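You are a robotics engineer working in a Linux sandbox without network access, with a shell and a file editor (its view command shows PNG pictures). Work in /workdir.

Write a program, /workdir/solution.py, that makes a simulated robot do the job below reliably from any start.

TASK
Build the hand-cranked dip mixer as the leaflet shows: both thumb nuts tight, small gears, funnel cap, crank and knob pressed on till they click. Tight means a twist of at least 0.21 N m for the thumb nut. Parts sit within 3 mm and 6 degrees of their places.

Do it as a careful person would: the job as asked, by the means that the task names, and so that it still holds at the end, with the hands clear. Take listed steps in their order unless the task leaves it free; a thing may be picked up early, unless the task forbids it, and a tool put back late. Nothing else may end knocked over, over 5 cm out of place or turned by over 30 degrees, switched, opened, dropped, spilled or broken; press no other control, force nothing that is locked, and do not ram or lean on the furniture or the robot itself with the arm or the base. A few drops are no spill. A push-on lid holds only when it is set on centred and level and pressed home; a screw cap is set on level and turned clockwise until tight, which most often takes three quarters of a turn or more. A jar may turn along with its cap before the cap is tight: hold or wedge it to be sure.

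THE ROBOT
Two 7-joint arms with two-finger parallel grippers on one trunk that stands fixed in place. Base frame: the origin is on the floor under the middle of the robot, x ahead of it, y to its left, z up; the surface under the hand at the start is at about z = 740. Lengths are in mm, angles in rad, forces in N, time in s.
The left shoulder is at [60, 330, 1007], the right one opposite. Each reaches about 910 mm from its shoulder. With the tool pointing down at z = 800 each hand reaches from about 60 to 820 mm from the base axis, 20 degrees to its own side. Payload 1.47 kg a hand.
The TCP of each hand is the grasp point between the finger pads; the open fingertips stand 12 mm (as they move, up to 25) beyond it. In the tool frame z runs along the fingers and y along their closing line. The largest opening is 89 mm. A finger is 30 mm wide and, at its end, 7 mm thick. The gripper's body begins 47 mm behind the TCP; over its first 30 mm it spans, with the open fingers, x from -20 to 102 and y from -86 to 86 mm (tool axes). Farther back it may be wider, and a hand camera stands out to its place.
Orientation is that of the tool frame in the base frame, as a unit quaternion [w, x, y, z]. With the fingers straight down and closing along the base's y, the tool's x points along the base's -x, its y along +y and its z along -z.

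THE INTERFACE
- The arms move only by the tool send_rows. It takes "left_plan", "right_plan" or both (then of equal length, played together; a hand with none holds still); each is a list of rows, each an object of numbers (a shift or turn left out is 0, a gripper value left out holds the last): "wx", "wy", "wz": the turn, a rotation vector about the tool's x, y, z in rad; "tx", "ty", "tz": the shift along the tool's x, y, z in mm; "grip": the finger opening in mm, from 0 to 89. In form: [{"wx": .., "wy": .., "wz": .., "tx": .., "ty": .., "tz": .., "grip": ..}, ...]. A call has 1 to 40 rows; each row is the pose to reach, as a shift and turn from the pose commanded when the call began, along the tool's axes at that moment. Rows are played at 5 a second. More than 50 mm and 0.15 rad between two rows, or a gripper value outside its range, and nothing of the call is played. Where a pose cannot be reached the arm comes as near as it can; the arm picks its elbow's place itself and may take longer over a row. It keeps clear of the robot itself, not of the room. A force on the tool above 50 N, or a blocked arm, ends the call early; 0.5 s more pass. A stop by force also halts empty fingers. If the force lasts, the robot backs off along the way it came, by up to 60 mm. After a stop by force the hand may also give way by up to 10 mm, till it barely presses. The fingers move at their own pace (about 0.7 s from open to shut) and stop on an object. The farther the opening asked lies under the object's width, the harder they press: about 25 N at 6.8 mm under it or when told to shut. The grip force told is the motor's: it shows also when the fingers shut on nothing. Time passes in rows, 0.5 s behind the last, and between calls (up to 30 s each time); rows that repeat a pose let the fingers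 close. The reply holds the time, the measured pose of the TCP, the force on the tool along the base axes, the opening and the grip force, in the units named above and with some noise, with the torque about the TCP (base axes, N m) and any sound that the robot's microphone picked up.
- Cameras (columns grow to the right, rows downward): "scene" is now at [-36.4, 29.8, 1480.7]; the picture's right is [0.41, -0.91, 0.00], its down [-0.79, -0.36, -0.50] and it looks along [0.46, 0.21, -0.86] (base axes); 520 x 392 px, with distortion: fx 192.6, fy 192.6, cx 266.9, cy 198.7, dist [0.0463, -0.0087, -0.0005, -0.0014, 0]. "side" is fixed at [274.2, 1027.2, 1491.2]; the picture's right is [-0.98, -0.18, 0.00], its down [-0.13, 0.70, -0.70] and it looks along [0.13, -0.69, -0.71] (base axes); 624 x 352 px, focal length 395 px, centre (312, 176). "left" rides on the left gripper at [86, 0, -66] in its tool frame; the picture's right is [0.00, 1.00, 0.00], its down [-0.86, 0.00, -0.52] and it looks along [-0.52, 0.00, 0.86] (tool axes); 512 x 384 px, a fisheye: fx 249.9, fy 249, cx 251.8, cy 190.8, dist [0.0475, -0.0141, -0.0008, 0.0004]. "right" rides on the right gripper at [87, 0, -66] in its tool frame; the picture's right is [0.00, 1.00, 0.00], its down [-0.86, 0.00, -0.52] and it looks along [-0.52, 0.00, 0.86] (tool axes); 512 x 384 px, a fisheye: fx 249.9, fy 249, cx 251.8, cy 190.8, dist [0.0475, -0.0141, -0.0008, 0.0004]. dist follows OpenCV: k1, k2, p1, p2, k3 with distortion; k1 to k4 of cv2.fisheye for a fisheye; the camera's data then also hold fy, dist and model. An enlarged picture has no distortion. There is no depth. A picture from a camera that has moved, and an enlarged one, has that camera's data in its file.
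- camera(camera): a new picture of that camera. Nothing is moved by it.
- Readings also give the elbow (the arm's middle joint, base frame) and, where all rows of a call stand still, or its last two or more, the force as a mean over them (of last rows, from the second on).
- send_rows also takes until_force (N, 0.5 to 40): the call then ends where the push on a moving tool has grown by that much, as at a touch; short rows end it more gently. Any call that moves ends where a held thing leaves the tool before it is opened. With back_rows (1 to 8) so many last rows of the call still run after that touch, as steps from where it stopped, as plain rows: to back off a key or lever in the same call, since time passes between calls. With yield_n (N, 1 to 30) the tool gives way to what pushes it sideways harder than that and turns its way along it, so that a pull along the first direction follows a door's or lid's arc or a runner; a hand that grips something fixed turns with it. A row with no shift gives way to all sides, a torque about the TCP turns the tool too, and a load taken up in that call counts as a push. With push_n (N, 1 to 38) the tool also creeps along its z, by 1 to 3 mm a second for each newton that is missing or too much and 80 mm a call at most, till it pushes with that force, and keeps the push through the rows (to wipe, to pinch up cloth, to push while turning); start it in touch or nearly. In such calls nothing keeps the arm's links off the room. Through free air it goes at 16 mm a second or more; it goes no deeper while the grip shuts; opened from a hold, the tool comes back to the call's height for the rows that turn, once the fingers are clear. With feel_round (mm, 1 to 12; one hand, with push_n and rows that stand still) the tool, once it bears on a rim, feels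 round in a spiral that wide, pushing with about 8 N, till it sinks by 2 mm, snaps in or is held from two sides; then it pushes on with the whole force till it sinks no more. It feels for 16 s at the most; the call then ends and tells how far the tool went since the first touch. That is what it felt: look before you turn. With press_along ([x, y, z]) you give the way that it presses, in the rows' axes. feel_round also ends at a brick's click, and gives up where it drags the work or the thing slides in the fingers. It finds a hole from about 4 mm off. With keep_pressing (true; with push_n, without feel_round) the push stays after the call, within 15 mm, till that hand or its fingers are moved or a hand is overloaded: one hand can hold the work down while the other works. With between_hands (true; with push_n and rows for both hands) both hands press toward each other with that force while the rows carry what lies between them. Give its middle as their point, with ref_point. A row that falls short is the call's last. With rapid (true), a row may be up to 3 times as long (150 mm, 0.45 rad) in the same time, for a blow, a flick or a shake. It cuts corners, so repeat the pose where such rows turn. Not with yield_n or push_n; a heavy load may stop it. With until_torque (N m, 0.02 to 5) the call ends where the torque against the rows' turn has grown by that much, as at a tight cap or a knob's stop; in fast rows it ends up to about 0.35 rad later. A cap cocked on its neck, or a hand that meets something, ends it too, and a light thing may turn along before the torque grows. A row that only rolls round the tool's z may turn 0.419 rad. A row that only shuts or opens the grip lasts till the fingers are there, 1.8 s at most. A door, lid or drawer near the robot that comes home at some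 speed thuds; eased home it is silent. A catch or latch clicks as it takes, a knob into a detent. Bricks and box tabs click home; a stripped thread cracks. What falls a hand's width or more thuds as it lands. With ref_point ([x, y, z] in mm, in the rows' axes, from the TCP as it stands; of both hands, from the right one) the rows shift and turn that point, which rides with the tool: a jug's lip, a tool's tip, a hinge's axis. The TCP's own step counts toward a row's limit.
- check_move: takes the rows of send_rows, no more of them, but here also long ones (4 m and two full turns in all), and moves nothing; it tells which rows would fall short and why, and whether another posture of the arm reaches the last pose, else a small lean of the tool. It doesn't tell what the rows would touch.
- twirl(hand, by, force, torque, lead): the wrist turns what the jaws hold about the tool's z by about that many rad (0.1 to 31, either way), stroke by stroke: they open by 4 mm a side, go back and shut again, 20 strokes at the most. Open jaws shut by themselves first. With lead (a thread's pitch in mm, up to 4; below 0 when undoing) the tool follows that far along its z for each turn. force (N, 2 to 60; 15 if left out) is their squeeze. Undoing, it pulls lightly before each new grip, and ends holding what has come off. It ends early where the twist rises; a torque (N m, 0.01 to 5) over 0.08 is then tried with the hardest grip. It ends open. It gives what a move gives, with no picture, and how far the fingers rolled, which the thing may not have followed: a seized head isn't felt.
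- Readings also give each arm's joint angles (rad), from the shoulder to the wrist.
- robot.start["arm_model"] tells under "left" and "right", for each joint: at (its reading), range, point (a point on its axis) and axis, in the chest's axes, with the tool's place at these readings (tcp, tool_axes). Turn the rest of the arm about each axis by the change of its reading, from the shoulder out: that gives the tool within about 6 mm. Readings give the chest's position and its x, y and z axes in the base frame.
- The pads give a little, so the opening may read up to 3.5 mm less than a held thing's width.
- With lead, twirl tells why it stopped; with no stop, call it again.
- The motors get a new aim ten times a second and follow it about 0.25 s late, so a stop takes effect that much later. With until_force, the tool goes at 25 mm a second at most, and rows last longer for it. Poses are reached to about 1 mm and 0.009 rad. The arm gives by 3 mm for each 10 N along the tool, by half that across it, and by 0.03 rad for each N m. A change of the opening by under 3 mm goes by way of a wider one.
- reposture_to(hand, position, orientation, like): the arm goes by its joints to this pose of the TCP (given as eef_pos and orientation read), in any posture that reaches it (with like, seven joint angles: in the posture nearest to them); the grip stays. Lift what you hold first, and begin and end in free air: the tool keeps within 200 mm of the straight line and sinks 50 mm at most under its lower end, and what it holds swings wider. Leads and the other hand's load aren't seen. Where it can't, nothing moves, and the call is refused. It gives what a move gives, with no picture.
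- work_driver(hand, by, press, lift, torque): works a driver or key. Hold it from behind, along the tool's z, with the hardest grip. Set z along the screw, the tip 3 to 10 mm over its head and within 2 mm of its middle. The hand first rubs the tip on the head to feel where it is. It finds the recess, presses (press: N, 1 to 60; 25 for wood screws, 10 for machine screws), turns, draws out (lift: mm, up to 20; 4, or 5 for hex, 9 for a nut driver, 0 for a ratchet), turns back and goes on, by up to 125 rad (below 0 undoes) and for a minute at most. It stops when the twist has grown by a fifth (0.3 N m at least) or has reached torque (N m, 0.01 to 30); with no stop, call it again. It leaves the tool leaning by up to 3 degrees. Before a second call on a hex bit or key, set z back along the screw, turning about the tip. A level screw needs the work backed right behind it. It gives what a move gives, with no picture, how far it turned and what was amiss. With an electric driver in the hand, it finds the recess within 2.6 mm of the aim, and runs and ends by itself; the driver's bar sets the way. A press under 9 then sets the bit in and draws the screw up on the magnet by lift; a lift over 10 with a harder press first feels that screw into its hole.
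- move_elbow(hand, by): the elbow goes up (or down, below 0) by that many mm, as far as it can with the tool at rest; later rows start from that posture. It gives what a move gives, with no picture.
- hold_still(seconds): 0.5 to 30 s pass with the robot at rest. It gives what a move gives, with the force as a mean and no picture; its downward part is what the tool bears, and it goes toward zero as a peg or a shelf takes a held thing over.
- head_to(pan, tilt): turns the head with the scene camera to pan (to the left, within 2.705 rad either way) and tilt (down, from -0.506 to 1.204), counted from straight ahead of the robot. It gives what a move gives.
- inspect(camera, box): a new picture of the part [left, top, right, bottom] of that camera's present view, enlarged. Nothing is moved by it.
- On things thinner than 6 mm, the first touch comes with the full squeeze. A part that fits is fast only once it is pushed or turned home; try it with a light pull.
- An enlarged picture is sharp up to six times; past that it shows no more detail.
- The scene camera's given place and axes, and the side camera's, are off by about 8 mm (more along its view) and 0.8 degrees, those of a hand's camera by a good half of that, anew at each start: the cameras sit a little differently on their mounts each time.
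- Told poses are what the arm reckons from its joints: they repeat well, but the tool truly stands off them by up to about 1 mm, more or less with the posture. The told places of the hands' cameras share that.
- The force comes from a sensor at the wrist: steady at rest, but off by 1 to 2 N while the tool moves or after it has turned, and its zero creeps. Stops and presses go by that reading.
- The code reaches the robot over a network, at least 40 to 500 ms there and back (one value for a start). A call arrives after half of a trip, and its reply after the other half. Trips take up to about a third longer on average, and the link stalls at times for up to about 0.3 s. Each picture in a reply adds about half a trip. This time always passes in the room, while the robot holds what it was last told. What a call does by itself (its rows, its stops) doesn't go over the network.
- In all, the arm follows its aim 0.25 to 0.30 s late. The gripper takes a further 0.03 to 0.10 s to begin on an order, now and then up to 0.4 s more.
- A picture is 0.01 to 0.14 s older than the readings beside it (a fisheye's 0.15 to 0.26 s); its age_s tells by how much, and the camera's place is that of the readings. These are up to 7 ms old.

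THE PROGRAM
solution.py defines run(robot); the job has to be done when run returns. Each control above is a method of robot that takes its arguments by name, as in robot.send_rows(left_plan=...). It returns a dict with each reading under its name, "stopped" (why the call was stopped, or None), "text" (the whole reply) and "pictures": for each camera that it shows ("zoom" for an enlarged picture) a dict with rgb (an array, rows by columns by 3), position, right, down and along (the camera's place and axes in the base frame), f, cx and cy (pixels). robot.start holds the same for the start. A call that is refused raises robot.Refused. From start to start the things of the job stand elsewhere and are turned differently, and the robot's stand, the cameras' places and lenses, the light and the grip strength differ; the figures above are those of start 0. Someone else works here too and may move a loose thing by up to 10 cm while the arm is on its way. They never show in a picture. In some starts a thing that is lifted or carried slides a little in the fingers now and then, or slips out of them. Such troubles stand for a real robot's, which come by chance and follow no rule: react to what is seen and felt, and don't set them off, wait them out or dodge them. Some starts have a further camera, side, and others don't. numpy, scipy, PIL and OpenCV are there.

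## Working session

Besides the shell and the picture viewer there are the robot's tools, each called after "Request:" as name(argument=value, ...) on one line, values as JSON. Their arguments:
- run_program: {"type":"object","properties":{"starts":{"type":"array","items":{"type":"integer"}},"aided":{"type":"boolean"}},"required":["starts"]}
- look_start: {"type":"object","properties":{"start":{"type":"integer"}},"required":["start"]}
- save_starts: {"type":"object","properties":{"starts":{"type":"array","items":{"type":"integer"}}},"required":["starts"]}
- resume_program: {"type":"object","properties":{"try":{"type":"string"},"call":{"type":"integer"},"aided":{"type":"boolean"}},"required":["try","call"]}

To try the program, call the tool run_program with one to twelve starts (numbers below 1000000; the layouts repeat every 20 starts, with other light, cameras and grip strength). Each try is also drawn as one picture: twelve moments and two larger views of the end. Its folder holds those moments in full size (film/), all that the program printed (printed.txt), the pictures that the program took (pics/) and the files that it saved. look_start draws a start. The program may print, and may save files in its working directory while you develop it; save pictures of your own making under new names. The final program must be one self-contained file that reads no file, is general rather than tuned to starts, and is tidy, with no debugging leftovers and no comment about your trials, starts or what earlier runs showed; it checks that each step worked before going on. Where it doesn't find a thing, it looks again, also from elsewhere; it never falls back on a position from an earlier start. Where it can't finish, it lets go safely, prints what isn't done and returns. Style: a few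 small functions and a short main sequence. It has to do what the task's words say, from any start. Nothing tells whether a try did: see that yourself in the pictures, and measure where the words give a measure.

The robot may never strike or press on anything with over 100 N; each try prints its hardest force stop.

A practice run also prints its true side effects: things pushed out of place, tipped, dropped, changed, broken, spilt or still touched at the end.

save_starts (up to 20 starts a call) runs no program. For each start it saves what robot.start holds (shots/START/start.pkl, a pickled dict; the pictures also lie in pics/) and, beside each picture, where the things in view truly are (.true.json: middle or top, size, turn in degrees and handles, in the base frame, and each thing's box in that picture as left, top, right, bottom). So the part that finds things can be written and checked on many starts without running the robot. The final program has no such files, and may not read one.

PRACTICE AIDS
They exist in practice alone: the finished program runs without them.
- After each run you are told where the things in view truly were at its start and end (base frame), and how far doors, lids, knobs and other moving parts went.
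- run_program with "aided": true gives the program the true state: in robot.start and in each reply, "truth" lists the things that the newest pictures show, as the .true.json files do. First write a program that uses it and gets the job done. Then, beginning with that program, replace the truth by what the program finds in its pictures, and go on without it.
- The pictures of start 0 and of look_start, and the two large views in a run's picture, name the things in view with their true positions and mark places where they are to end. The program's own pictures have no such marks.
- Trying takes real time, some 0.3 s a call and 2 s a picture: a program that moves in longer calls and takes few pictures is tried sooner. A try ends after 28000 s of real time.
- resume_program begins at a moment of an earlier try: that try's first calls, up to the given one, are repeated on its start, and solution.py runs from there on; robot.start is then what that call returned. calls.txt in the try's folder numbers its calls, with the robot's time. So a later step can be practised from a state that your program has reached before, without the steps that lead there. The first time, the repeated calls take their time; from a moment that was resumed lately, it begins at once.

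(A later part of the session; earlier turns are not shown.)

```bash
cd /workdir; cat src/h_plan.py; cat src/f_arm.py
```

```text
# ---------------------------------------------------------------- grips and ways

SPARE = 6
Grip = collections.namedtuple('Grip', 'cost T width slant')
Plan = collections.namedtuple('Plan', 'cost arm grip take give')


class Room:
    """The table and the things that a hand and its load have to keep clear of."""

    def __init__(self, things):
        points = np.vstack([np.zeros(3), *(thing.points for thing in things)])
        self.points, self.tree = np.array(points[np.argsort(points[:, 2])].T, np.float32, order='C'), cKDTree(points)

    def clearance(self, T, boxes, load=()):
        lowest = T[2, 3] + (boxes * [T[2, 0], -abs(T[2, 1]), T[2, 2]]).min(1).sum(1).min()
        free = lowest - TABLE + 2
        if free > 0:
            free = min(free, hand_distance(T, boxes, self.points[:, self.points[2].searchsorted(np.float32(lowest - 30)):]))
        if len(load):
            load = apply(T, load)
            free = min(free, self.tree.query(load, distance_upper_bound=30)[0].min(), load[:, 2].min() - TABLE)
        return free

    def clearance_of(self, arm, T):
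        """The clearance of the hand at T as it is now, with what it holds."""
        load = apply(arm.held, arm.load.shape.sparse) if arm.load else ()
        return self.clearance(T, hand_boxes(arm.width), load)

    def backed(self, arm, T, way):
        """T, shifted along the way until the hand and its load are well clear of everything."""
        poses = [pose(way * by) @ T for by in range(20, 140, 5)]
        return next((T for T in poses if self.clearance_of(arm, T) > 12), poses[-1])


@functools.cache
def grips(kind):
    """The poses of the tool in the part's frame in which the pads hold it well, from its top or its foot, best first."""
    found, leans = [], [(0, 0), (20, 0), (35, 0), (50, 0), (50, 4), (65, 7), (65, 4), (90, 8), (90, 4)]
    leans = [(np.radians(lean), sink, flip) for degrees, sink in leans for lean in {degrees, -degrees} for flip in range(1 + (degrees > 20))]
    for hold, (lean, sink, flip), rise, inset in itertools.product(HOLDS[kind], leans, (0, 1, 3.5, 8, 14, -5, -10), (15, 6)):
        height, tip, slant = hold.low + rise + inset * abs(np.sin(lean)), tip_of(hold.width), abs(flip * np.pi - abs(lean))
        on_pad = pose(turn=lean * Y) @ pose((np.sign(lean) * (15 - inset), 0, sink - tip))
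        line = apply(inv(on_pad), np.outer(height - np.arange(hold.low, hold.high, 0.25), Z))
        depths = tip - line[(np.abs(line[:, 0]) < 15) & (line[:, 2] < tip - 0.3), 2]
        for spin in hold.spins if len(depths) > 11 and (lean or inset == 15) and (rise >= 0 or abs(lean) > 0.8) else ():
            T = pose((*hold.at, hold.low + hold.high - height if flip else height), hold.lean * X) @ pose(turn=spin * Z)
            T = T @ pose(turn=flip * np.pi * Y) @ DOWN @ on_pad
            cost = 3 * slant + (lean < 0) + (inset < 15) + 40 / len(depths) + 0.4 * max(8 - depths.max(), 0) + abs(np.sin(2 * spin))
            if all(hand_distance(T @ pose(-back * Z), hand_boxes(hold.width + 2, SPARE), SHAPES[kind].skin.T) > 0 for back in (0, 15)):
                found.append(Grip(cost + hold.cost + (rise < 0) + 4 * (len(depths) < 18), T, hold.width, slant))
    return sorted(found, key=lambda grip: grip.cost)


def alike(kind, poses):
    """All poses in which a part stands just as it does in one of the given ones."""
    flips = [np.eye(4), pose(SHAPES[kind].high[2] * Z, np.pi * X)][:1 + (kind in REVERSIBLE)]
    turns = [flip @ pose(turn=yaw * Z) for flip in flips for yaw in SHAPES[kind].turns]
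    return np.reshape(np.reshape(poses, (-1, 1, 4, 4)) @ turns, (-1, 4, 4))


def handiest(arms, grip, poses, room, limit, whim=0):
    """For each arm that can use the grip on a part in one of the poses: the least cost under limit, and that pose."""
    boxes, options, best, tools = hand_boxes(grip.width, SPARE), [], {}, poses @ grip.T
    leans = angle(tools[:, :3, 2], -Z)
    costs = leans + 4 * np.abs(tools[:, 2, 1]) + 3 * np.maximum(-tools[:, 2, 0], 0) + whim * CHANCE.random(len(tools))
    for k in np.flatnonzero((leans < 1.16) & (np.abs(tools[:, 2, 1]) < 0.55) & (costs < limit)):
        near = [arm for arm in arms if np.linalg.norm(tools[k, :3, 3] - 247 * tools[k, :3, 2] - arm.points[0]) < 740]
        if near and (free := room.clearance(tools[k], boxes)) > 0.8:
            options.append((costs[k], free, poses[k], tools[k], near))
    for cost, free, T, tool, near in sorted(options, key=lambda option: option[0] + 6 / option[1]):
        near = [arm for arm in near if cost + 6 / free < best.get(arm, [limit])[0]]
        for arm in near:
            postures = [arm.solve(tool), arm.solve(raised(tool, 80)), arm.solve(tool @ pose(-60 * Z))]
            if any(joints is None for joints in postures) or np.ptp(postures, axis=0).max() > 1:
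                continue
            for way, by in itertools.product([Z, -tool[:3, 2]][:1 + (tool[2, 2] > -0.99)], (15, 35, 60)):
                free = min(free, room.clearance(pose(way * by) @ tool, boxes))
            total = cost + 6 / max(free, 0.01) + 0.15 * abs(postures[0][6]) + 2 * max(1.1 - postures[1][3], 0)
            if free > 0.8 and total < best.get(arm, [limit])[0]:
                best[arm] = total, T
    return best


def choose(arms, thing, seats, room, steepest=np.pi, whim=0):
    """The best arm and grip to take the thing with and give it one of the seats, or None."""
    best, limit, takes = None, 28, alike(thing.kind, [thing.T])
    gives = alike(thing.kind, [raised(seat, 2) for seat in seats])
    for grip in grips(thing.kind):
        cost = grip.cost + whim * CHANCE.random()
        if grip.slant <= steepest and (take := handiest(arms, grip, takes, room, limit - cost - 0.3, whim)):
            cheapest = min(option[0] for option in take.values())
            for arm, (more, give) in handiest(take, grip, gives, room, limit - cost - cheapest, whim).items():
                if cost + take[arm][0] + more < limit:
                    limit = cost + take[arm][0] + more
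                    best = Plan(limit, arm, grip, take[arm][1], give)
    return best


def route(arm, goal, room):
    """Postures that lead the hand to the goal by the joints, as low as is clear."""
    def lifted(T, level, pull):
        inward = unit((arm.points[0] - T[:3, 3]) * [1, 1, 0])
        options = (arm.solve(pose(inward * (pull + more) + (level - T[2, 3]) * Z) @ T) for more in (0, 30, -30, 60, 100, 150, 220))
        return list(itertools.islice((joints for joints in options if joints is not None), int(T[2, 3] < level - 15)))

    def ease(stops):
        """The least share that the route keeps of the clearance it should have."""
        poses = [arm.chain(joints)[0] for a, b in zip(stops, stops[1:])
                 for joints in np.linspace(a, b, 3 + int(np.abs((b - a) * [24, 24, 24, 24, 12, 12, 5]).max()))]
        away = lambda T: min(np.dot(gap(T, end), [1, 100]) for end in (arm.tool, goal))
        return min(room.clearance_of(arm, T) / min(22, 6 + away(T) / 5) for T in poses[1:])

    end, routes = arm.solve(goal), []
    if end is None:
        raise Trouble('out of reach')
    for pull, level in itertools.product((0, 100), (0, 860, 900, 950, 1000, 1050, 1100, 1170)[2 * (gap(arm.tool, goal)[0] > 220):]):
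        stops = [arm.joints, *lifted(arm.tool, level, pull), *lifted(goal, level, pull), end]
        routes.append((ease(stops), stops))
        if routes[-1][0] > 1:
            break
    best, stops = max(routes, key=lambda option: option[0])
    if best < 0.3:
        raise Trouble('no clear way')
    return [joints for a, b in zip(stops, stops[1:]) for joints in np.linspace(a, b, 2 + int(np.abs(b - a)[:6].max()))[1:]]


def viewpoints(arm, tool, points, blockers, room, whim):
    """Two poses round the tool's from which the hand's camera sees the points well."""
    options, middle = [], points.mean(0)
    for back, side, away, rise in itertools.product((-50, 0, 50), (-130, -80, -40, 40, 80, 130), (50, 90), (0, 50, 100)):
        T = raised(tool @ pose((back, side, -away)), rise)
        eye = apply(T, CAMERA)
        seen = unit(points - eye) @ T[:3, :3] @ SIGHT > 0.72
        seen[seen] = unhidden(points[seen], eye, arm.riders(T) + blockers)
        worth = (seen.mean() + 0.01) / np.linalg.norm(eye - middle) ** 0.7 / (1 + (angle(eye - middle, Z) - 0.6) ** 2)
        options.append((worth * (1 + whim * CHANCE.random()), T, eye - middle))
    chosen = []
    for _, T, ray in sorted(options, key=lambda option: -option[0]):
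        if all(angle(ray, other) > 0.4 for _, other in chosen) and room.clearance_of(arm, T) > 15 and arm.solve(T) is not None:
            chosen.append((T, ray))
            if len(chosen) == 2:
                return sorted((T for T, _ in chosen), key=lambda T: gap(T, arm.tool)[0])
    raise Trouble('no place to look from')


# ---------------------------------------------------------------- the arms

CAMERA, SIGHT = np.array([86.4, 0, -66.9]), np.array([-0.518, 0, 0.856])


class Trouble(Exception):
    """A step did not go as planned, and has to be begun again."""


def tip_of(width):
    """How far the fingertips stand beyond the TCP."""
    return np.sqrt(55 ** 2 - (width / 2 - 9) ** 2) - 30


def hand_boxes(width, spare=0):
    """Boxes round one half of the hand as its finger opens by spare: finger, backing, knuckles, body, camera, plug, wrist."""
    inner, outer, tip = width / 2, width / 2 + spare, tip_of(width)
    return np.array([[(-15, inner, tip - 42), (15, outer + 7, tip)], [(-8, inner, tip - 62), (8, outer + 14, tip - 10)],
                     [(-13, inner + 3, tip - 75), (13, outer + 27, tip - 42)], [(-13, 0, -110), (13, outer + 48, tip - 62)],
                     [(-30, 0, -160), (38, 54, -47)], [(0, 0, -125), (110, 16, -62)], [(-57, 0, -160), (0, 30, -80)],
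                     [(-52, 0, -300), (52, 52, -160)]])


def hand_distance(T, boxes, points):
    """How far the hand at T keeps from the points (three rows: x, y and z), up to 30 mm."""
    back, boxes = np.float32(inv(T)[:3]), np.float32(boxes)[..., None]
    local = back[:, :3] @ points + back[:, 3:]
    local[1] = np.abs(local[1])
    local = local.compress((local[2] < 55) & (local[1] < boxes[3, 1, 1] + 30) & (np.abs(local[0] - 26) < 114), axis=1)
    outside = local - np.minimum(np.maximum(local, boxes[:, 0]), boxes[:, 1])
    return float(np.sqrt(np.einsum('bkn,bkn->bn', outside, outside).min(initial=900)))


FINGER = Shape([prism(oblong(17, 4.5, at=(0, 3.5)), -45, 1.2), prism(oblong(9, 7, at=(0, 8)), -45, -8.5),
                prism(oblong(15, 14, at=(0, 14)), -80, -40)])


class Arm:
    """mount corrects the camera's pose. load is the thing in the hand; held is its pose there and gripped its width."""

    def __init__(self, robot, side):
        self.robot, self.side, self.mount = robot, side, np.eye(4)
        self.load, self.held, self.gripped, self.heard = None, None, 0, ''
        model, chest = robot.start['arm_model'][side], np.transpose(robot.start['chest axes'])
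        self.points = np.array(model['point']) @ chest.T + robot.start['chest position']
        self.axes = unit(np.array(model['axis']) @ chest.T)
        self.rest, self.limits = np.array(model['at']), np.array(model['range'])
        self.read(robot.start)
        self.rest_tool = self.tool

    def read(self, reply):
        value = lambda name: np.array(reply[f'{self.side}_{name}'], float)
        self.tool = pose(value('eef_pos'), Rotation.from_quat(np.roll(value('orientation'), -1)).as_rotvec())
        self.joints, self.width, self.force = value('joint angles'), float(value('width')), value('contact_force')
        self.time, self.squeezing = reply['time_s'], value('grasp_force') > 3 or self.width < 3
        self.heard += str(reply.get('heard', ''))
        if self.load:
            self.load.T = self.tool @ self.held
        return reply

    def do(self, control, **arguments):
        try:
            reply = self.read(getattr(self.robot, control)(**arguments))
        except self.robot.Refused as refusal:
            raise Trouble(f'refused: {refusal}') from None
        if self.load and self.width < 0.5 * self.gripped:
            lost, self.load = self.load, None
            raise Trouble(f'the {lost.kind} has slipped out of the fingers')
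        return reply

    def chain(self, joints):
        """The tool's pose at these joint angles, and a point on each joint's axis with that axis."""
        T, points, axes = np.eye(4), [], []
        for point, axis, by in zip(self.points, self.axes, joints - self.rest):
            points.append(apply(T, point))
            axes.append(T[:3, :3] @ axis)
            step = pose(turn=axis * by)
            step[:3, 3] = point - step[:3, :3] @ point
            T = T @ step
        return T @ self.rest_tool, np.array(points), np.array(axes)

    def solve(self, goal):
        """Joint angles for the goal with the elbow up, off the other shoulder and with room to move on, or None."""
        wrist = goal[:3, 3] - 247 * goal[:3, 2] - self.points[0]
        hand = apply(goal, np.array([[45, 0, -90], [0, 0, -247]])) - self.points[0] * [1, -1, 1]
        if np.linalg.norm(wrist) > 760 or np.hypot(hand[:, 0], hand[:, 1]).min() < 230:
            return None
        joints = np.array([np.arctan2(wrist[1], wrist[0]) * self.axes[0][2], 0, 0, 1.9, 0, 1.3, 0])
        T, _, axes = self.chain(joints)
        joints[6] = turn_of(goal @ inv(T)) @ axes[6]
        for _ in range(20):
            T, points, axes = self.chain(joints)
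            error = np.r_[(goal[:3, 3] - T[:3, 3]) / 300, turn_of(goal @ inv(T))]
            if np.abs(error).max() < 2e-3:
                joints[6] = (joints[6] + np.pi) % (2 * np.pi) - np.pi
                room = np.minimum(joints - self.limits[:, 0], self.limits[:, 1] - joints)
                roomy = (room > [0.2, 0.1, 0, 0.1, 0.2, 0.15, 0.25]).all() and joints[3] > 0.7 and joints[5] > 0.3
                return joints if roomy else None
            J = np.hstack([np.cross(axes, T[:3, 3] - points) / 300, axes]).T * [1, 1, 0, 1, 1, 1, 1]
            step = J.T @ np.linalg.solve(J @ J.T + 1e-3 * np.eye(6), error)
            joints += step * min(1, 0.5 / np.abs(step).max())
        return None

    def nearest(self, goals):
        """Of the goals that can be reached, the one that takes the least joint motion."""
        options = [(np.linalg.norm(joints - self.joints), goal) for goal in goals if (joints := self.solve(goal)) is not None]
        return min(options, key=lambda option: option[0], default=(0, None))[1]

    def jump(self, goal, joints):
        """Goes to the goal by the joints."""
        orientation = np.roll(Rotation.from_matrix(goal[:3, :3]).as_quat(), 1)
        return self.do('reposture_to', hand=self.side, position=goal[:3, 3].tolist(),
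                       orientation=orientation.tolist(), like=joints.tolist())

    def move(self, goal, step=30, wait=0, **options):
        """Goes straight to the goal, by step mm a row, and stays there for wait more rows."""
        change = inv(self.tool) @ goal
        change = np.r_[change[:3, 3], turn_of(change)]
        count = min(40 - wait, 1 + int(max(np.linalg.norm(change[:3]) / step, np.linalg.norm(change[3:]) / 0.12)))
        rows = [dict(zip(('tx', 'ty', 'tz', 'wx', 'wy', 'wz'), (change * min(1, (k + 1) / count)).tolist()))
                for k in range(count + wait)]
        return self.do('send_rows', **{self.side + '_plan': rows}, **options)

    def grip(self, width):
        return self.do('send_rows', **{self.side + '_plan': [{'grip': float(np.clip(width, 0, 89))}] * 2})

    def riders(self, tool, loaded=True):
        """The fingers and the opaque load as (shape, pose) pairs, were the hand at this pose."""
        finger = pose([0, self.width / 2, tip_of(self.width)])
        load = [(self.load.shape, tool @ self.held)] if loaded and self.load and self.load.kind != 'cover' else []
        return [(FINGER, tool @ pose(turn=turn * Z) @ finger) for turn in (0, np.pi)] + load

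    def look(self, point, radius, loaded=True):
        """An enlarged picture of what lies within radius of the point."""
        self.do('hold_still', seconds=0.5)
        ray = apply(inv(self.tool), point) - CAMERA
        aside, ahead = np.array([Y, np.cross(SIGHT, Y)]) @ ray, SIGHT @ ray
        half = np.clip(270 * np.arctan2(radius, np.linalg.norm(ray)), 40, 165)
        middle = np.array([252, 191]) + unit(aside) * 252 * np.arctan2(np.linalg.norm(aside), ahead)
        middle = np.clip(middle, half, np.array([512, 384]) - half)
        box = np.r_[middle - half, middle + half].astype(int).tolist()
        picture = self.robot.inspect(camera=self.side, box=box)['pictures']['zoom']
        return View(picture, apply(self.tool, CAMERA), self.mount, self.riders(self.tool, loaded))
```

```bash
cd /workdir; cat src/c_parts.py src/d_view.py; cat dev/x_debug.py; cat dev/lg.sh; cat dev/lib.py
```

```text
def holes(thickness, *places):
    return [lathe(r, 0, r, thickness, at=(x, y)) for r, x, y in places]


POSTS, WHISKS, AXLE, SPOUT = ((-72, 0), (72, 0)), ((-17.5, -10), (17.5, -10)), (0, 30.7), (0, -36)

SHAPES = dict(
    base=Shape([prism(oblong(95, 62, 22), 4, 11), lathe(38.5, 15, 38.5, 20),
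                *(lathe(9, 15, 9, 96, 3.9, 96, 3.9, 144.5, 2.9, 146, at=post) for post in POSTS)],
               bulk=[prism(oblong(92, 59, 20), 0, 15)]),
    ring=Shape([lathe(47.8, 0, 47.8, 14)], [lathe(40.6, 0, 40.6, 11.5, 42.2, 14)]),
    bowl=Shape([lathe(37.8, 0, 39.3, 14, 49.2, 50, 51, 70.5)], [lathe(35.4, 5, 46.5, 50, 48.5, 70.5)]),
    deck=Shape([prism(oblong(90, 58, at=(0, 4)), 0, 7), lathe(6, 7, 6, 42, 4, 44, at=AXLE)],
               holes(7, *((4.7, *post) for post in POSTS), *((13, *whisk) for whisk in WHISKS), (7.5, *SPOUT))),
    whisk=Shape([lathe(2.3, 46, 2.3, 64, 11.5, 64, 11.5, 71.5, 15.8, 71.5, 15.8, 74.5, 5.9, 74.5, 5.9, 89, 4.4, 91)],
                smooth=[lathe(3, 0, 10.2, 9.5, 10.2, 30, 2.3, 46)]),
    small_gear=Shape([lathe(10.1, 0, 10.1, 17.7, 9.3, 19)], [lathe(6, 0, 6, 16)],
                     bulk=[lathe(16, 0, 16, 8, 10, 11)]),
    washer=Shape([lathe(14.8, 0, 14.8, 5.2)], [lathe(6.4, 0, 6.4, 4.2, 7.2, 5.2)]),
    drive_gear=Shape([lathe(26.5, 0, 26.5, 9, 11, 9, 11, 39.7, 9.4, 41.8, 7, 41.8, 7, 53.3, 5.2, 56)],
                     [lathe(6.3, 0, 6.3, 35)], bulk=[lathe(32.5, 0, 32.5, 7, 26, 8.5)]),
    sleeve=Shape([lathe(9.8, 0, 9.8, 24)], [lathe(5.4, 0, 4.5, 1.3, 4.5, 22.7, 5.4, 24)]),
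    cover=Shape([prism(oblong(90, 56, at=(0, 4)), 0, 4), prism(oblong(5.7, 10, 2, at=(0, 1.3)), 4, 21)],
                holes(4, *((4.8, *post) for post in POSTS), (12, *AXLE), (7.3, *SPOUT))),
    nut=Shape([prism(lobed(14.25, 0.55, 12), 4.5, 17)], [lathe(4.15, 0, 4.15, 17)], bulk=[lathe(9, 0, 9, 5)], lobes=12),
    funnel=Shape([lathe(6, 0, 6, 37, 10, 37, 10, 41, 20.7, 52, 20.7, 60.2, 19.7, 61.5)], [lathe(4, 41, 17.1, 52, 17.1, 61.5)]),
    cap=Shape([lathe(24.6, 0, 24.6, 10.5, 23.6, 12)], [lathe(21, 0, 21, 9)]),
    crank=Shape([lathe(13, 0, 13, 18, 11.8, 19.3), lathe(9, 11.5, 9, 19.3, 5, 19.3, 5, 34.5, 3.4, 37, at=(55, 0)),
                 prism(oblong(19, 7.6, at=(31, 0)), 12, 18.6)], [lathe(7, 0, 7, 14)]),
    knob=Shape([lathe(11.2, 0, 11.2, 19, 12.3, 24.5, 11.3, 29.7, 8, 32.5)], [lathe(5, 0, 5, 18)]),
    rack=Shape([prism(oblong(110.5, 24), 70, 78)], holes(78, (13.2, -75, 0), (13.2, 0, 0), (13.2, 75, 0)),
               bulk=[prism(oblong(110.5, 24), 0, 70), prism(oblong(113, 34), 0, 7)]),
    board=Shape([prism(oblong(139.5, 86, 12), 9, 10), prism(oblong(6, 15, at=(31, 54)), 10, 22)],
                bulk=[prism(oblong(139.5, 86, 12), 0, 10), lathe(9, 10, 9, 19, 5, 19, 5, 30, at=(-108, 54))]),
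    rails=Shape([*(prism(oblong(6.5, 140, at=(x, 0)), 0, 14) for x in (-54, 54)),
                 *(prism(oblong(48, 8, at=(0, y)), 0, 8) for y in (-119.5, 119.5))]),
    tray=Shape([prism(oblong(113, 78, 14), 11, 13)], bulk=[prism(oblong(113, 78, 14), 0, 13), prism(oblong(100, 62), 0, 26)]),
    ice_pack=Shape([prism(oblong(26, 9, 2), 1, 63)]),
    leaflet=Shape([wire((-210, 130, 3), (-210, 0, 3), (210, 0, 3), (210, 130, 3)), wire((-200, 93, 3), (200, 93, 3))],
                  bulk=[prism(oblong(220, 150, at=(0, 148)), 0, 2)]))

# The leaflet's steps: the part, its place on the base, the part it goes onto, and how far it slides on.
Step = collections.namedtuple('Step', 'kind place mate entry')
STEPS = [Step('ring', (0, 0, 15), 'base', 5), Step('bowl', (0, 0, 20), 'ring', 9), Step('deck', (0, 0, 96), 'base', 50),
         *(Step('whisk', (*at, 31.5), 'deck', 72) for at in WHISKS),
         *(Step('small_gear', (*at, 106), 'whisk', 17) for at in WHISKS),
         Step('washer', (*AXLE, 103), 'deck', 37), Step('drive_gear', (*AXLE, 108), 'deck', 32),
         *(Step('sleeve', (*at, 103), 'base', 43) for at in POSTS), Step('cover', (0, 0, 127), 'base', 37),
         *(Step('nut', (*at, 131), 'base', 15) for at in POSTS), Step('funnel', (*SPOUT, 94), 'deck', 37),
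         Step('cap', (*SPOUT, 147), 'funnel', 9), Step('crank', (*AXLE, 150), 'drive_gear', 14),
         Step('knob', (55, AXLE[1], 169.3), 'crank', 18)]
CLICKING = ('small_gear', 'cap', 'crank', 'knob')
REVERSIBLE = ('ring', 'washer', 'sleeve')
LYING_TILT = dict(whisk=1.48, funnel=1.29, bowl=1.35, drive_gear=2.06, small_gear=2.08)

# Where the pads may hold a part: from which height to which, its width there, the place, the closing lines' turns,
# the wall's lean, and what speaks against holding it there.
Hold = collections.namedtuple('Hold', 'low high width at spins lean cost', defaults=((0, 0), (0,), 0, 0))
HOLDS = dict(ring=[Hold(6.5, 14, 10, (0, 43), (0, np.pi))],
             bowl=[Hold(52, 70, 6.4, (0, 44.5), (0, np.pi), -0.19), Hold(1, 14, 77.5, cost=4)],
             deck=[Hold(11, 42, 12, AXLE, (0, np.pi, 0.5, -0.5, np.pi + 0.5, np.pi - 0.5))],
             whisk=[Hold(76.5, 89, 11.8)], small_gear=[Hold(8, 18.5, 20.2), Hold(0.5, 8, 31.5, cost=5)],
             washer=[Hold(-0.5, 5.6, 29.6)], drive_gear=[Hold(14, 40, 22), Hold(0.5, 8, 64.5, cost=5)],
             sleeve=[Hold(4, 24, 19.6)], nut=[Hold(5, 17, 29, (0, 0), (np.pi / 12,))],
             cover=[Hold(6.5, 21, 11.4, (0, -1), (np.pi / 2, -np.pi / 2))], funnel=[Hold(50, 61, 41.4)],
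             cap=[Hold(2.5, 11, 49.2)], knob=[Hold(6, 28, 24)],
             crank=[Hold(4, 18, 26, (0, 0), (0, np.pi)), Hold(9, 19, 77, (25.5, 0), (np.pi / 2, -np.pi / 2))])


# ---------------------------------------------------------------- pictures, and fitting shapes to them

EDGE_ERROR = 0.06


def unhidden(points, eye, blockers):
    seen = np.ones(len(points), bool)
    for shape, T in blockers:
        seen[seen] = ~shape.hides(apply(inv(T), points[seen]), apply(inv(T), eye))
    return seen


class View:
    """An enlarged picture of a hand's camera; riders on the hand and other blockers are (shape, pose) pairs."""

    def __init__(self, picture, eye, mount, riders):
        axes = np.transpose([picture[name] for name in ('right', 'down', 'along')])
        self.told = pose(eye, Rotation.from_matrix(axes).as_rotvec())
        self.f, self.middle = picture['f'], np.array([picture['cx'], picture['cy']])
        self.rgb, self.mount, self.riders, self.blockers, self.noise = picture['rgb'], mount, riders, [], {}

    @property
    def T(self):
        return self.told @ self.mount

    def pixels(self, points):
        local = apply(inv(self.T), points)
        return (self.f * local[..., :2] / np.maximum(local[..., 2:], 1) + self.middle).astype(np.float32)

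    def shows(self, points):
        pixels = self.pixels(points)
        seen = ((pixels > 4) & (pixels < np.array(self.rgb.shape[1::-1]) - 4)).all(-1)
        seen[seen] = unhidden(points[seen], self.T[:3, 3], self.riders + self.blockers)
        return seen

    def slopes(self, pixels, across, blur):
        """How steeply the colour changes across the given directions, more than along them."""
        def gradients(image):
            smooth = cv2.GaussianBlur(image.astype(np.float32), None, 0.8 * scale)
            return [cv2.Sobel(smooth, -1, 1 - k, k, scale=scale / 8) for k in (0, 1)]

        scale = 2 ** (max(0, round(2 * np.log2(blur / 0.8))) / 2)
        if scale not in self.noise:
            self.noise[scale] = 0.7 + 2 * np.median(np.linalg.norm(gradients(self.rgb)[0][::7, ::7], axis=2))
        low = np.maximum(pixels.min((0, 1)) - 4 * scale, 0).astype(int)
        high = (pixels.max((0, 1)) + 4 * scale).astype(int)
        gx, gy = (cv2.remap(g, np.float32(pixels - low), None, cv2.INTER_LINEAR)
                  for g in gradients(self.rgb[low[1]:high[1], low[0]:high[0]]))
        u, v = across.T[:, :, None, None]
        excess = np.linalg.norm(gx * u + gy * v, axis=2) - np.linalg.norm(gx * v - gy * u, axis=2)
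        return np.maximum(excess, 0) / self.noise[scale]


def edge_profiles(view, shape, T, reach):
    """The visible edge points, their normals, and how edge-like the picture is along these (0 to 1)."""
    eye = view.T[:3, 3]
    lines = shape.outline(apply(inv(T), eye))
    lines = lines[view.shows(apply(T, lines[:, :3]))]
    if len(lines) < 10:
        return None
    points = apply(T, lines[:, :3])
    normals = unit(np.cross(lines[:, 3:] @ T[:3, :3].T, points - eye))
    pixel = np.mean(np.linalg.norm(points - eye, axis=1)) / view.f
    step = max(reach / 16, 0.7 * pixel)
    pixels = view.pixels(points[:, None] + normals[:, None] * np.arange(-20, 21)[:, None] * step)
    slopes = ndimage.white_tophat(view.slopes(pixels, unit(pixels[:, -1] - pixels[:, 0]), step / pixel), (1, 11))
    profiles = slopes / np.hypot(ndimage.maximum_filter1d(slopes, 7), 1.5)
    profiles[:, [0, -1]] = 0
    return points, normals / step, profiles


def sampled(profiles, steps):
    """Each profile's values at its row of steps from the middle."""
    whole, part = np.divmod(np.clip(steps + 20, 0, 39.99).astype(np.float32), 1)
    whole = np.arange(len(profiles))[:, None] * 41 + whole.astype(int)
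    return profiles.take(whole) * (1 - part) + profiles.take(whole + 1) * part


def best_change(profiles, effects, spread, so_far):
    """The change that puts most edge points on edges: a random search that narrows down, then least squares.

    effects tells how many profile steps each point moves for each number of the change."""
    some = CHANCE.permutation(len(profiles))[:30 * len(spread) + 150]
    changes, prior = np.zeros((len(spread), 1)), np.diag(spread ** -2.0)
    for size in 6 * 0.68 ** np.arange(8):
        root = np.linalg.cholesky(inv(effects[some].T @ effects[some] / len(some) / size ** 2 + prior))
        parents = changes[:, CHANCE.integers(changes.shape[1], size=160)]
        changes = np.c_[changes, parents + root @ CHANCE.normal(size=parents.shape) * CHANCE.uniform(0.1, 0.8, 160)]
        match = sampled(profiles[some], effects[some] @ changes).mean(0)
        changes = changes[:, np.argsort(0.015 * np.log1p(((so_far + changes.T) / spread) ** 2).sum(1) - match)[:12]]
    change, near = changes[:, 0], np.arange(-3, 3.1, 0.5)
    for _ in range(6):
        weights = sampled(profiles, (effects @ change)[:, None] + near) ** 4 * np.exp(-near ** 2 / 4) + 1e-9
        weights /= weights.sum() * np.mean(np.sum(effects[:, :3] ** 2, axis=1)) * EDGE_ERROR ** 2
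        change = change + np.linalg.solve(effects.T * weights.sum(1) @ effects + prior,
                                          1.5 * effects.T @ (weights @ near) - prior @ (so_far + change))
    return change, sampled(profiles, (effects @ change)[:, None]).mean()


def fit(shape, T, views, spread, reaches, frame=None):
    """The pose near T that suits the views best, and the share of the shape's edges found there.

    spread: how far it may shift along and turn about the axes of frame (six numbers). With six more
    for the camera's mount, the mount that the views share is corrected in place."""
    frame = pose(apply(T, shape.centre)) if frame is None else frame
    spread, total, match, start = np.array(spread, float), np.zeros(len(spread)), 0.0, T
    for reach in reaches:
        profiles, effects = [], []
        for view in views:
            if found := edge_profiles(view, shape, T, reach):
                points, normals, profile = found
                effect = [sign * np.c_[normals @ F[:3, :3], np.cross(points - F[:3, 3], normals) @ F[:3, :3]]
                          for sign, F in ((1, pose(frame[:3, :3] @ total[:3]) @ frame), (-1, view.T))]
                profiles.append(profile)
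                effects.append(np.hstack(effect)[:, :len(spread)])
        if not profiles:
            return T, 0.0
        change, match = best_change(np.vstack(profiles), np.vstack(effects), spread, total)
        total += change
        T = frame @ pose(total[:3], total[3:6]) @ inv(frame) @ start
        if len(spread) > 6:
            views[0].mount[:] = views[0].mount @ pose(change[6:9], change[9:])
    return T, match


# ======== development wrapper
import pickle,base64,zlib,sys,traceback,time
np.set_printoptions(precision=2,suppress=True,linewidth=220)
LOG=open('log.txt','w');NCALL=[0];NOW=[0.];NFIT=[0];KIND={id(s):k for k,s in SHAPES.items()};KEEP=[]
def log(*a):
    print(f'[{NCALL[0]} t{NOW[0]:.0f}]',*a,file=LOG,flush=True)
class Spy:
    def __init__(s,r): s.r=r;s.start=r.start;s.Refused=r.Refused
    def __getattr__(s,name):
        def call(**k):
            NCALL[0]+=1
            if NCALL[0]>2300: raise KeyboardInterrupt
            try: r=getattr(s.r,name)(**k)
            except s.r.Refused as e: log('REFUSED',name,e,{a:np.round(b,2).tolist() for a,b in k.items() if a in('position','like','box')});raise
            NOW[0]=r.get('time_s',NOW[0])
            if name not in('inspect','hold_still') and (name!='reposture_to' or r['stopped']):
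                h=k.get('hand') or ('left' if 'left_plan' in k else 'right');rows=k.get(h+'_plan',[{}])
                extra={a:b for a,b in r.items() if a not in('text','time_s','pictures','stopped','truth') and not a.startswith(('left','right','chest','head ','head,','stopped'))}
                log('   ',name,h[0],len(rows),{a:round(b,2) for a,b in rows[-1].items() if abs(b)>.009 or a=='grip'},{a:(np.round(b,2).tolist() if not isinstance(b,str) else b) for a,b in k.items() if not a.endswith('plan') and a!='hand'} or '','->',np.array(r[h+'_eef_pos']),'F',np.array(r[h+'_contact_force']),'M',np.array(r[h+'_wrist_torque']),'w',r[h+'_width'],'g',r[h+'_grasp_force'],extra or '',r['stopped'] or '',[l for l in r['text'].split('\n') if not l.startswith(('left','right','chest','head','time_s','stopped','heard','the left tool','the right tool'))] or '')
            return r
        return call
def overlay(v,shape,T0,T,size=400):
    im=v.rgb.copy()
    L=shape.outline(apply(inv(T),v.T[:3,3]));p=apply(T,L[:,:3]);p=p[v.shows(p)]
    for u in v.pixels(p): cv2.circle(im,(u*16).astype(int).tolist(),12,(0,255,255),-1,cv2.LINE_AA,4)
    return cv2.resize(im,(size,size),interpolation=cv2.INTER_AREA)
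_fit=fit;QUIET=[0]
def fit(shape,T,views,spread,reaches,frame=None):
    T2,m=_fit(shape,T,views,spread,reaches,frame)
    if not QUIET[0]:
        F=pose(apply(T,shape.centre)) if frame is None else frame;D=inv(F)@T2@inv(T)@F;k=KIND.get(id(shape),'mixer');NFIT[0]+=1
        log(f'  fit#{NFIT[0]}',k,len(views),'m %.2f'%m,'d',D[:3,3],'deg',np.degrees(turn_of(D)),'at',T2[:3,3],'tilt %.1f'%np.degrees(angle(T2[:3,2],Z)))
        if len(views)<3:
            im=np.hstack([overlay(v,shape,T,T2) for v in views]);cv2.putText(im,f'{NFIT[0]} {k} {m:.2f}',(4,16),0,.55,(255,255,0),2)
            cv2.imwrite(f'fit{NFIT[0]:03d}.jpg',im[...,::-1])
            pickle.dump((k,T,T2,spread,reaches,frame,[(v.told,v.mount.copy(),v.f,v.middle,cv2.imencode('.jpg',v.rgb,[1,97])[1],[(KIND.get(id(s),'finger'),P) for s,P in v.riders+v.blockers]) for v in views],[(t.kind,t.T) for t in getattr(shape,'things',[])]),open(f'fit{NFIT[0]:03d}.pkl','wb'))
    return T2,m
_update=Scene.update
def update(self,views,area):
    QUIET[0]=1;t=time.time();before={id(x):x.centre for x in self.things}
    try: _update(self,views,area)
    finally: QUIET[0]=0
    log('update',len(views),'%.0fs'%(time.time()-t),'missing',[k for k in {**FIXTURES,**LARGE_PARTS,**SMALL_PARTS} if self.missing(k)],'new',[(x.kind,x.centre.round().astype(int).tolist(),round(np.degrees(angle(x.T[:3,2],Z)))) for x in self.things if id(x) not in before])
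    if len(views)<10 or before: pickle.dump([(v.told,v.mount.copy(),v.f,v.middle,cv2.imencode('.jpg',v.rgb,[1,95])[1],[]) for v in views],open(f'scan{NCALL[0]:04d}.pkl','wb'))
Scene.update=update
_choose=choose
def choose(arms,thing,*a,**k):
    t=time.time();p=_choose(arms,thing,*a,**k)
    log(' choose',thing.kind,'%.1fs'%(time.time()-t),p and f'{p.arm.side} cost {p.cost:.1f} tilt {np.degrees(p.grip.slant):.0f} w {p.grip.width} G {p.grip.T[:3,3]}')
    return p
def report(t): log('TROUBLE',t if isinstance(t,Trouble) else traceback.format_exc())
_insert=Builder.insert
def insert(self,arm,step,seat):
    ok=_insert(self,arm,step,seat);log('INSERT',step.kind,ok,'h %.1f'%(arm.load.T[2,3]-seat[2,3]),arm.heard);return ok
Builder.insert=insert
for _n in('set_aside','set_down','recover','scan','sweep'):
    def _w(self,*a,_f=getattr(Builder,_n),_n=_n):
        log('CALL',_n,*[getattr(x,'kind',None) or getattr(x,'side',x) for x in a[:1]]);return _f(self,*a)
    setattr(Builder,_n,_w)
_am=Scene.adjust_mixer
def am(self,views,point,*a,**k):
    b=self.of('base')[0];T=b.T;m=_am(self,views,point,*a,**k)
    if QUIET[0]: log('MIXER',len(views),'m %.2f'%m,b.T[:3,3]-T[:3,3],'%.1f'%np.degrees(gap(T,b.T)[1]))
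    return m
Scene.adjust_mixer=am
def state(b):
    return dict(things=[(t.kind,t.T,t.step and STEPS.index(t.step)) for t in b.scene.things],table=b.scene.table and b.scene.table.points,arms=[{k:v for k,v in vars(a).items() if k not in('robot','load')} for a in b.arms])
_build=Builder.build_in
def build_in(self,step):
    n=STEPS.index(step);log('==== STEP',n,step.kind);pickle.dump(state(self),open(f'state{n:02d}_{NCALL[0]}.pkl','wb'))
    _build(self,step);t=[t for t in self.scene.things if t.step==step][0];B=self.scene.of('base')[0].T;D=inv(B@pose(step.place))@t.T
    log('DONE',n,step.kind,'off',D[:3,3],'tilt %.1f'%np.degrees(angle(t.T[:3,2],Z)),'yaw %.1f'%np.degrees(yaw_of(D)))
Builder.build_in=build_in
RESUME=None
_Binit=Builder.__init__
def Binit(self,robot):
    if RESUME is None: return _Binit(self,robot)
    s=pickle.loads(zlib.decompress(base64.b64decode(RESUME)));NCALL[0]=s['call'];self.arms=[];self.scene=Scene(self.arms);self.whim=0;self.focus=None;self.upset=False
    for d in s['arms']:
        a=Arm.__new__(Arm);a.__dict__.update(d);a.robot=robot;a.load=None;a.squeezing=False;a.heard='';self.arms.append(a);a.read(robot.hold_still(seconds=.5))
    for k,T,n in s['things']:
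        t=Thing(k,T);t.step=None if n is None else STEPS[n];self.scene.things.append(t)
    self.scene.table=Delaunay(s['table']);self.get_bearings=self.clear_site=lambda:None
    done=[t.step for t in self.scene.things];self.build_in=lambda step:None if step in done else Builder.build_in(self,step)
Builder.__init__=Binit
_run=run
def run(robot):
    try: _run(Spy(robot))
    except BaseException: log(traceback.format_exc());print(traceback.format_exc()[-300:])
    log('END');print('calls',NCALL[0],'t',NOW[0])
#!/bin/bash
# compact log: dev/lg.sh RUN [from-step] [to-step]
awk -v a="${2:--1}" -v b="${3:-99}" 'BEGIN{s=-1} /==== STEP/{s=$5} s>=a && s<=b' /workdir/runs/$1*/log.txt | grep -v "{'grip'" | sed -E "s/stopped in row ([0-9]+) \((left|right) hand\): the force on the tool changed by as.*/STOP\1/; s/send_rows //; s/'//g; s/ +/ /g; s/\[ /[/g; s/ \]/]/g; s/until_force/uf/; s/ g [0-9.]+//; s/ t[0-9]+\]/]/" | cut -c1-${W:-200}
import glob,pickle,sys,time
for f in sorted(glob.glob('/workdir/src/*.py')): exec(compile(open(f).read(),f,'exec'))
np.set_printoptions(precision=2,suppress=True,linewidth=200)
cv2.setNumThreads(1)
NAMES={'bowl ring':'ring','dip bowl':'bowl','drive gear':'drive_gear','feed funnel':'funnel','gear cover':'cover','gear deck':'deck','mixer base':'base','mixer whisk':'whisk','small gear':'small_gear','spacer sleeve':'sleeve','thrust washer':'washer','thumb nut':'nut'}
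def draw(v,shape,T,im=None,s=1,col=(0,255,255)):
    im=cv2.resize(v.rgb,None,fx=s,fy=s,interpolation=cv2.INTER_CUBIC) if im is None else im
    L=shape.outline(apply(inv(T),v.T[:3,3]));p=apply(T,L[:,:3]);p=p[v.shows(p)]
    for u in (v.pixels(p)+.5)*s-.5: cv2.circle(im,(u*16).astype(int).tolist(),12,col,-1,cv2.LINE_AA,4)
    return im
def survey(s):
    FM=pickle.load(open('/workdir/dev/mounts.pkl','rb'))
    return [View(p,FM[s,p['hand']]) for p in pickle.load(open(f'/workdir/dev/S/{s}.pkl','rb')) if p['tag']=='survey']
def grid(ims,n,sz=None,f='/workdir/dev/o.png'):
    ims=[cv2.resize(i,(sz,sz),interpolation=cv2.INTER_AREA) for i in ims] if sz else list(ims)
    while len(ims)%n: ims.append(ims[0]*0)
    cv2.imwrite(f,np.vstack([np.hstack(ims[i:i+n]) for i in range(0,len(ims),n)])[...,::-1])
TRUTH=pickle.load(open('/workdir/dev/truth.pkl','rb'))
def load(s):
    f=sorted(glob.glob(f'/workdir/runs/*_start{s}/P.pkl'))[-1];M={'left':np.eye(4),'right':np.eye(4)};out={'survey':[],'cal':[]}
    for p in pickle.load(open(f,'rb')):
        fin=pose([0,p['w']/2,tip_of(p['w'])]);v=View(p,apply(p['tool'],CAMERA),M[p['hand']],[(FINGER,p['tool']@pose(turn=t*Z)@fin) for t in(0,np.pi)]);v.hand=p['hand'];out[p['tag']].append(v)
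    return out['survey'],out['cal'],M
def calibrated(s):
    S,C,M=load(s);b=[t for t in TRUTH[s%20] if t['name']=='mixer base'][0]
    for h in M:
        T=pose([*b['centre'][:2],TABLE],np.radians(b['yaw'])*Z)
        fit(SHAPES['base'],T,[v for v in C if v.hand==h],[6,6,.3,.001,.001,.04,3,3,5,.006,.006,.006],[16,10,5,2],frame=T)
    return S,C,M
def truth(s,kind): return [t for t in TRUTH[s%20] if NAMES.get(t['name'])==kind]
def ortho(S,z=750,lo=(140,-450),hi=(860,720),s=1.5):
    x,y=np.meshgrid(np.arange(hi[0],lo[0],-1/s),np.arange(hi[1],lo[1],-1/s),indexing='ij');P=np.dstack([x,y,0*x+z])
    best=np.full(x.shape,1e9);im=np.zeros((*x.shape,3),np.uint8)
    for v in S:
        px=v.pixels(P);ok=((px>2)&(px<509)).all(2);d=np.hypot(x-v.T[0,3],y-v.T[1,3]);u=ok&(d<best)
        im[u]=cv2.remap(v.rgb,px,None,cv2.INTER_LINEAR)[u];best[u]=d[u]
    for X_ in range(200,900,100): cv2.putText(im,str(X_),(0,int((hi[0]-X_)*s)),0,.5,(0,0,255))
    for Y_ in range(-400,800,100): cv2.putText(im,str(Y_),(int((hi[1]-Y_)*s),12),0,.5,(0,0,255))
    return im
STARTS=[40,21,22,43,24,25,46,27,28,29,30,31,32,33,34,35,36,37,38,39]
def close12(tag):
    P=pickle.load(open('/workdir/dev/close12.pkl','rb'));M,D=pickle.load(open('/workdir/dev/d12.pkl','rb'))[:2]
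    vs=[View(p,M[p['hand']].copy()) for p in P if p['tag']==tag][:3];return vs,[d[1] for d in D.values() if d[0]==tag][0]
def unpack(vs):
    out=[]
    for told,mount,f,mid,jpg,bl in vs:
        v=View.__new__(View);v.told,v.mount,v.f,v.middle,v.rgb,v.noise=told,mount,f,mid,cv2.imdecode(jpg,1),{}
        v.riders=[(FINGER if k=='finger' else SHAPES[k],P) for k,P in bl];v.blockers=[];out.append(v)
    return out
def loadfit(run,n):
    k,T,T2,spread,reaches,frame,vs,grp=pickle.load(open(glob.glob(f'/workdir/runs/{run}*/fit{n:03d}.pkl')[0],'rb'))
    return k,T,T2,spread,reaches,frame,unpack(vs),grp
PARTS={**LARGE_PARTS,**SMALL_PARTS}
```

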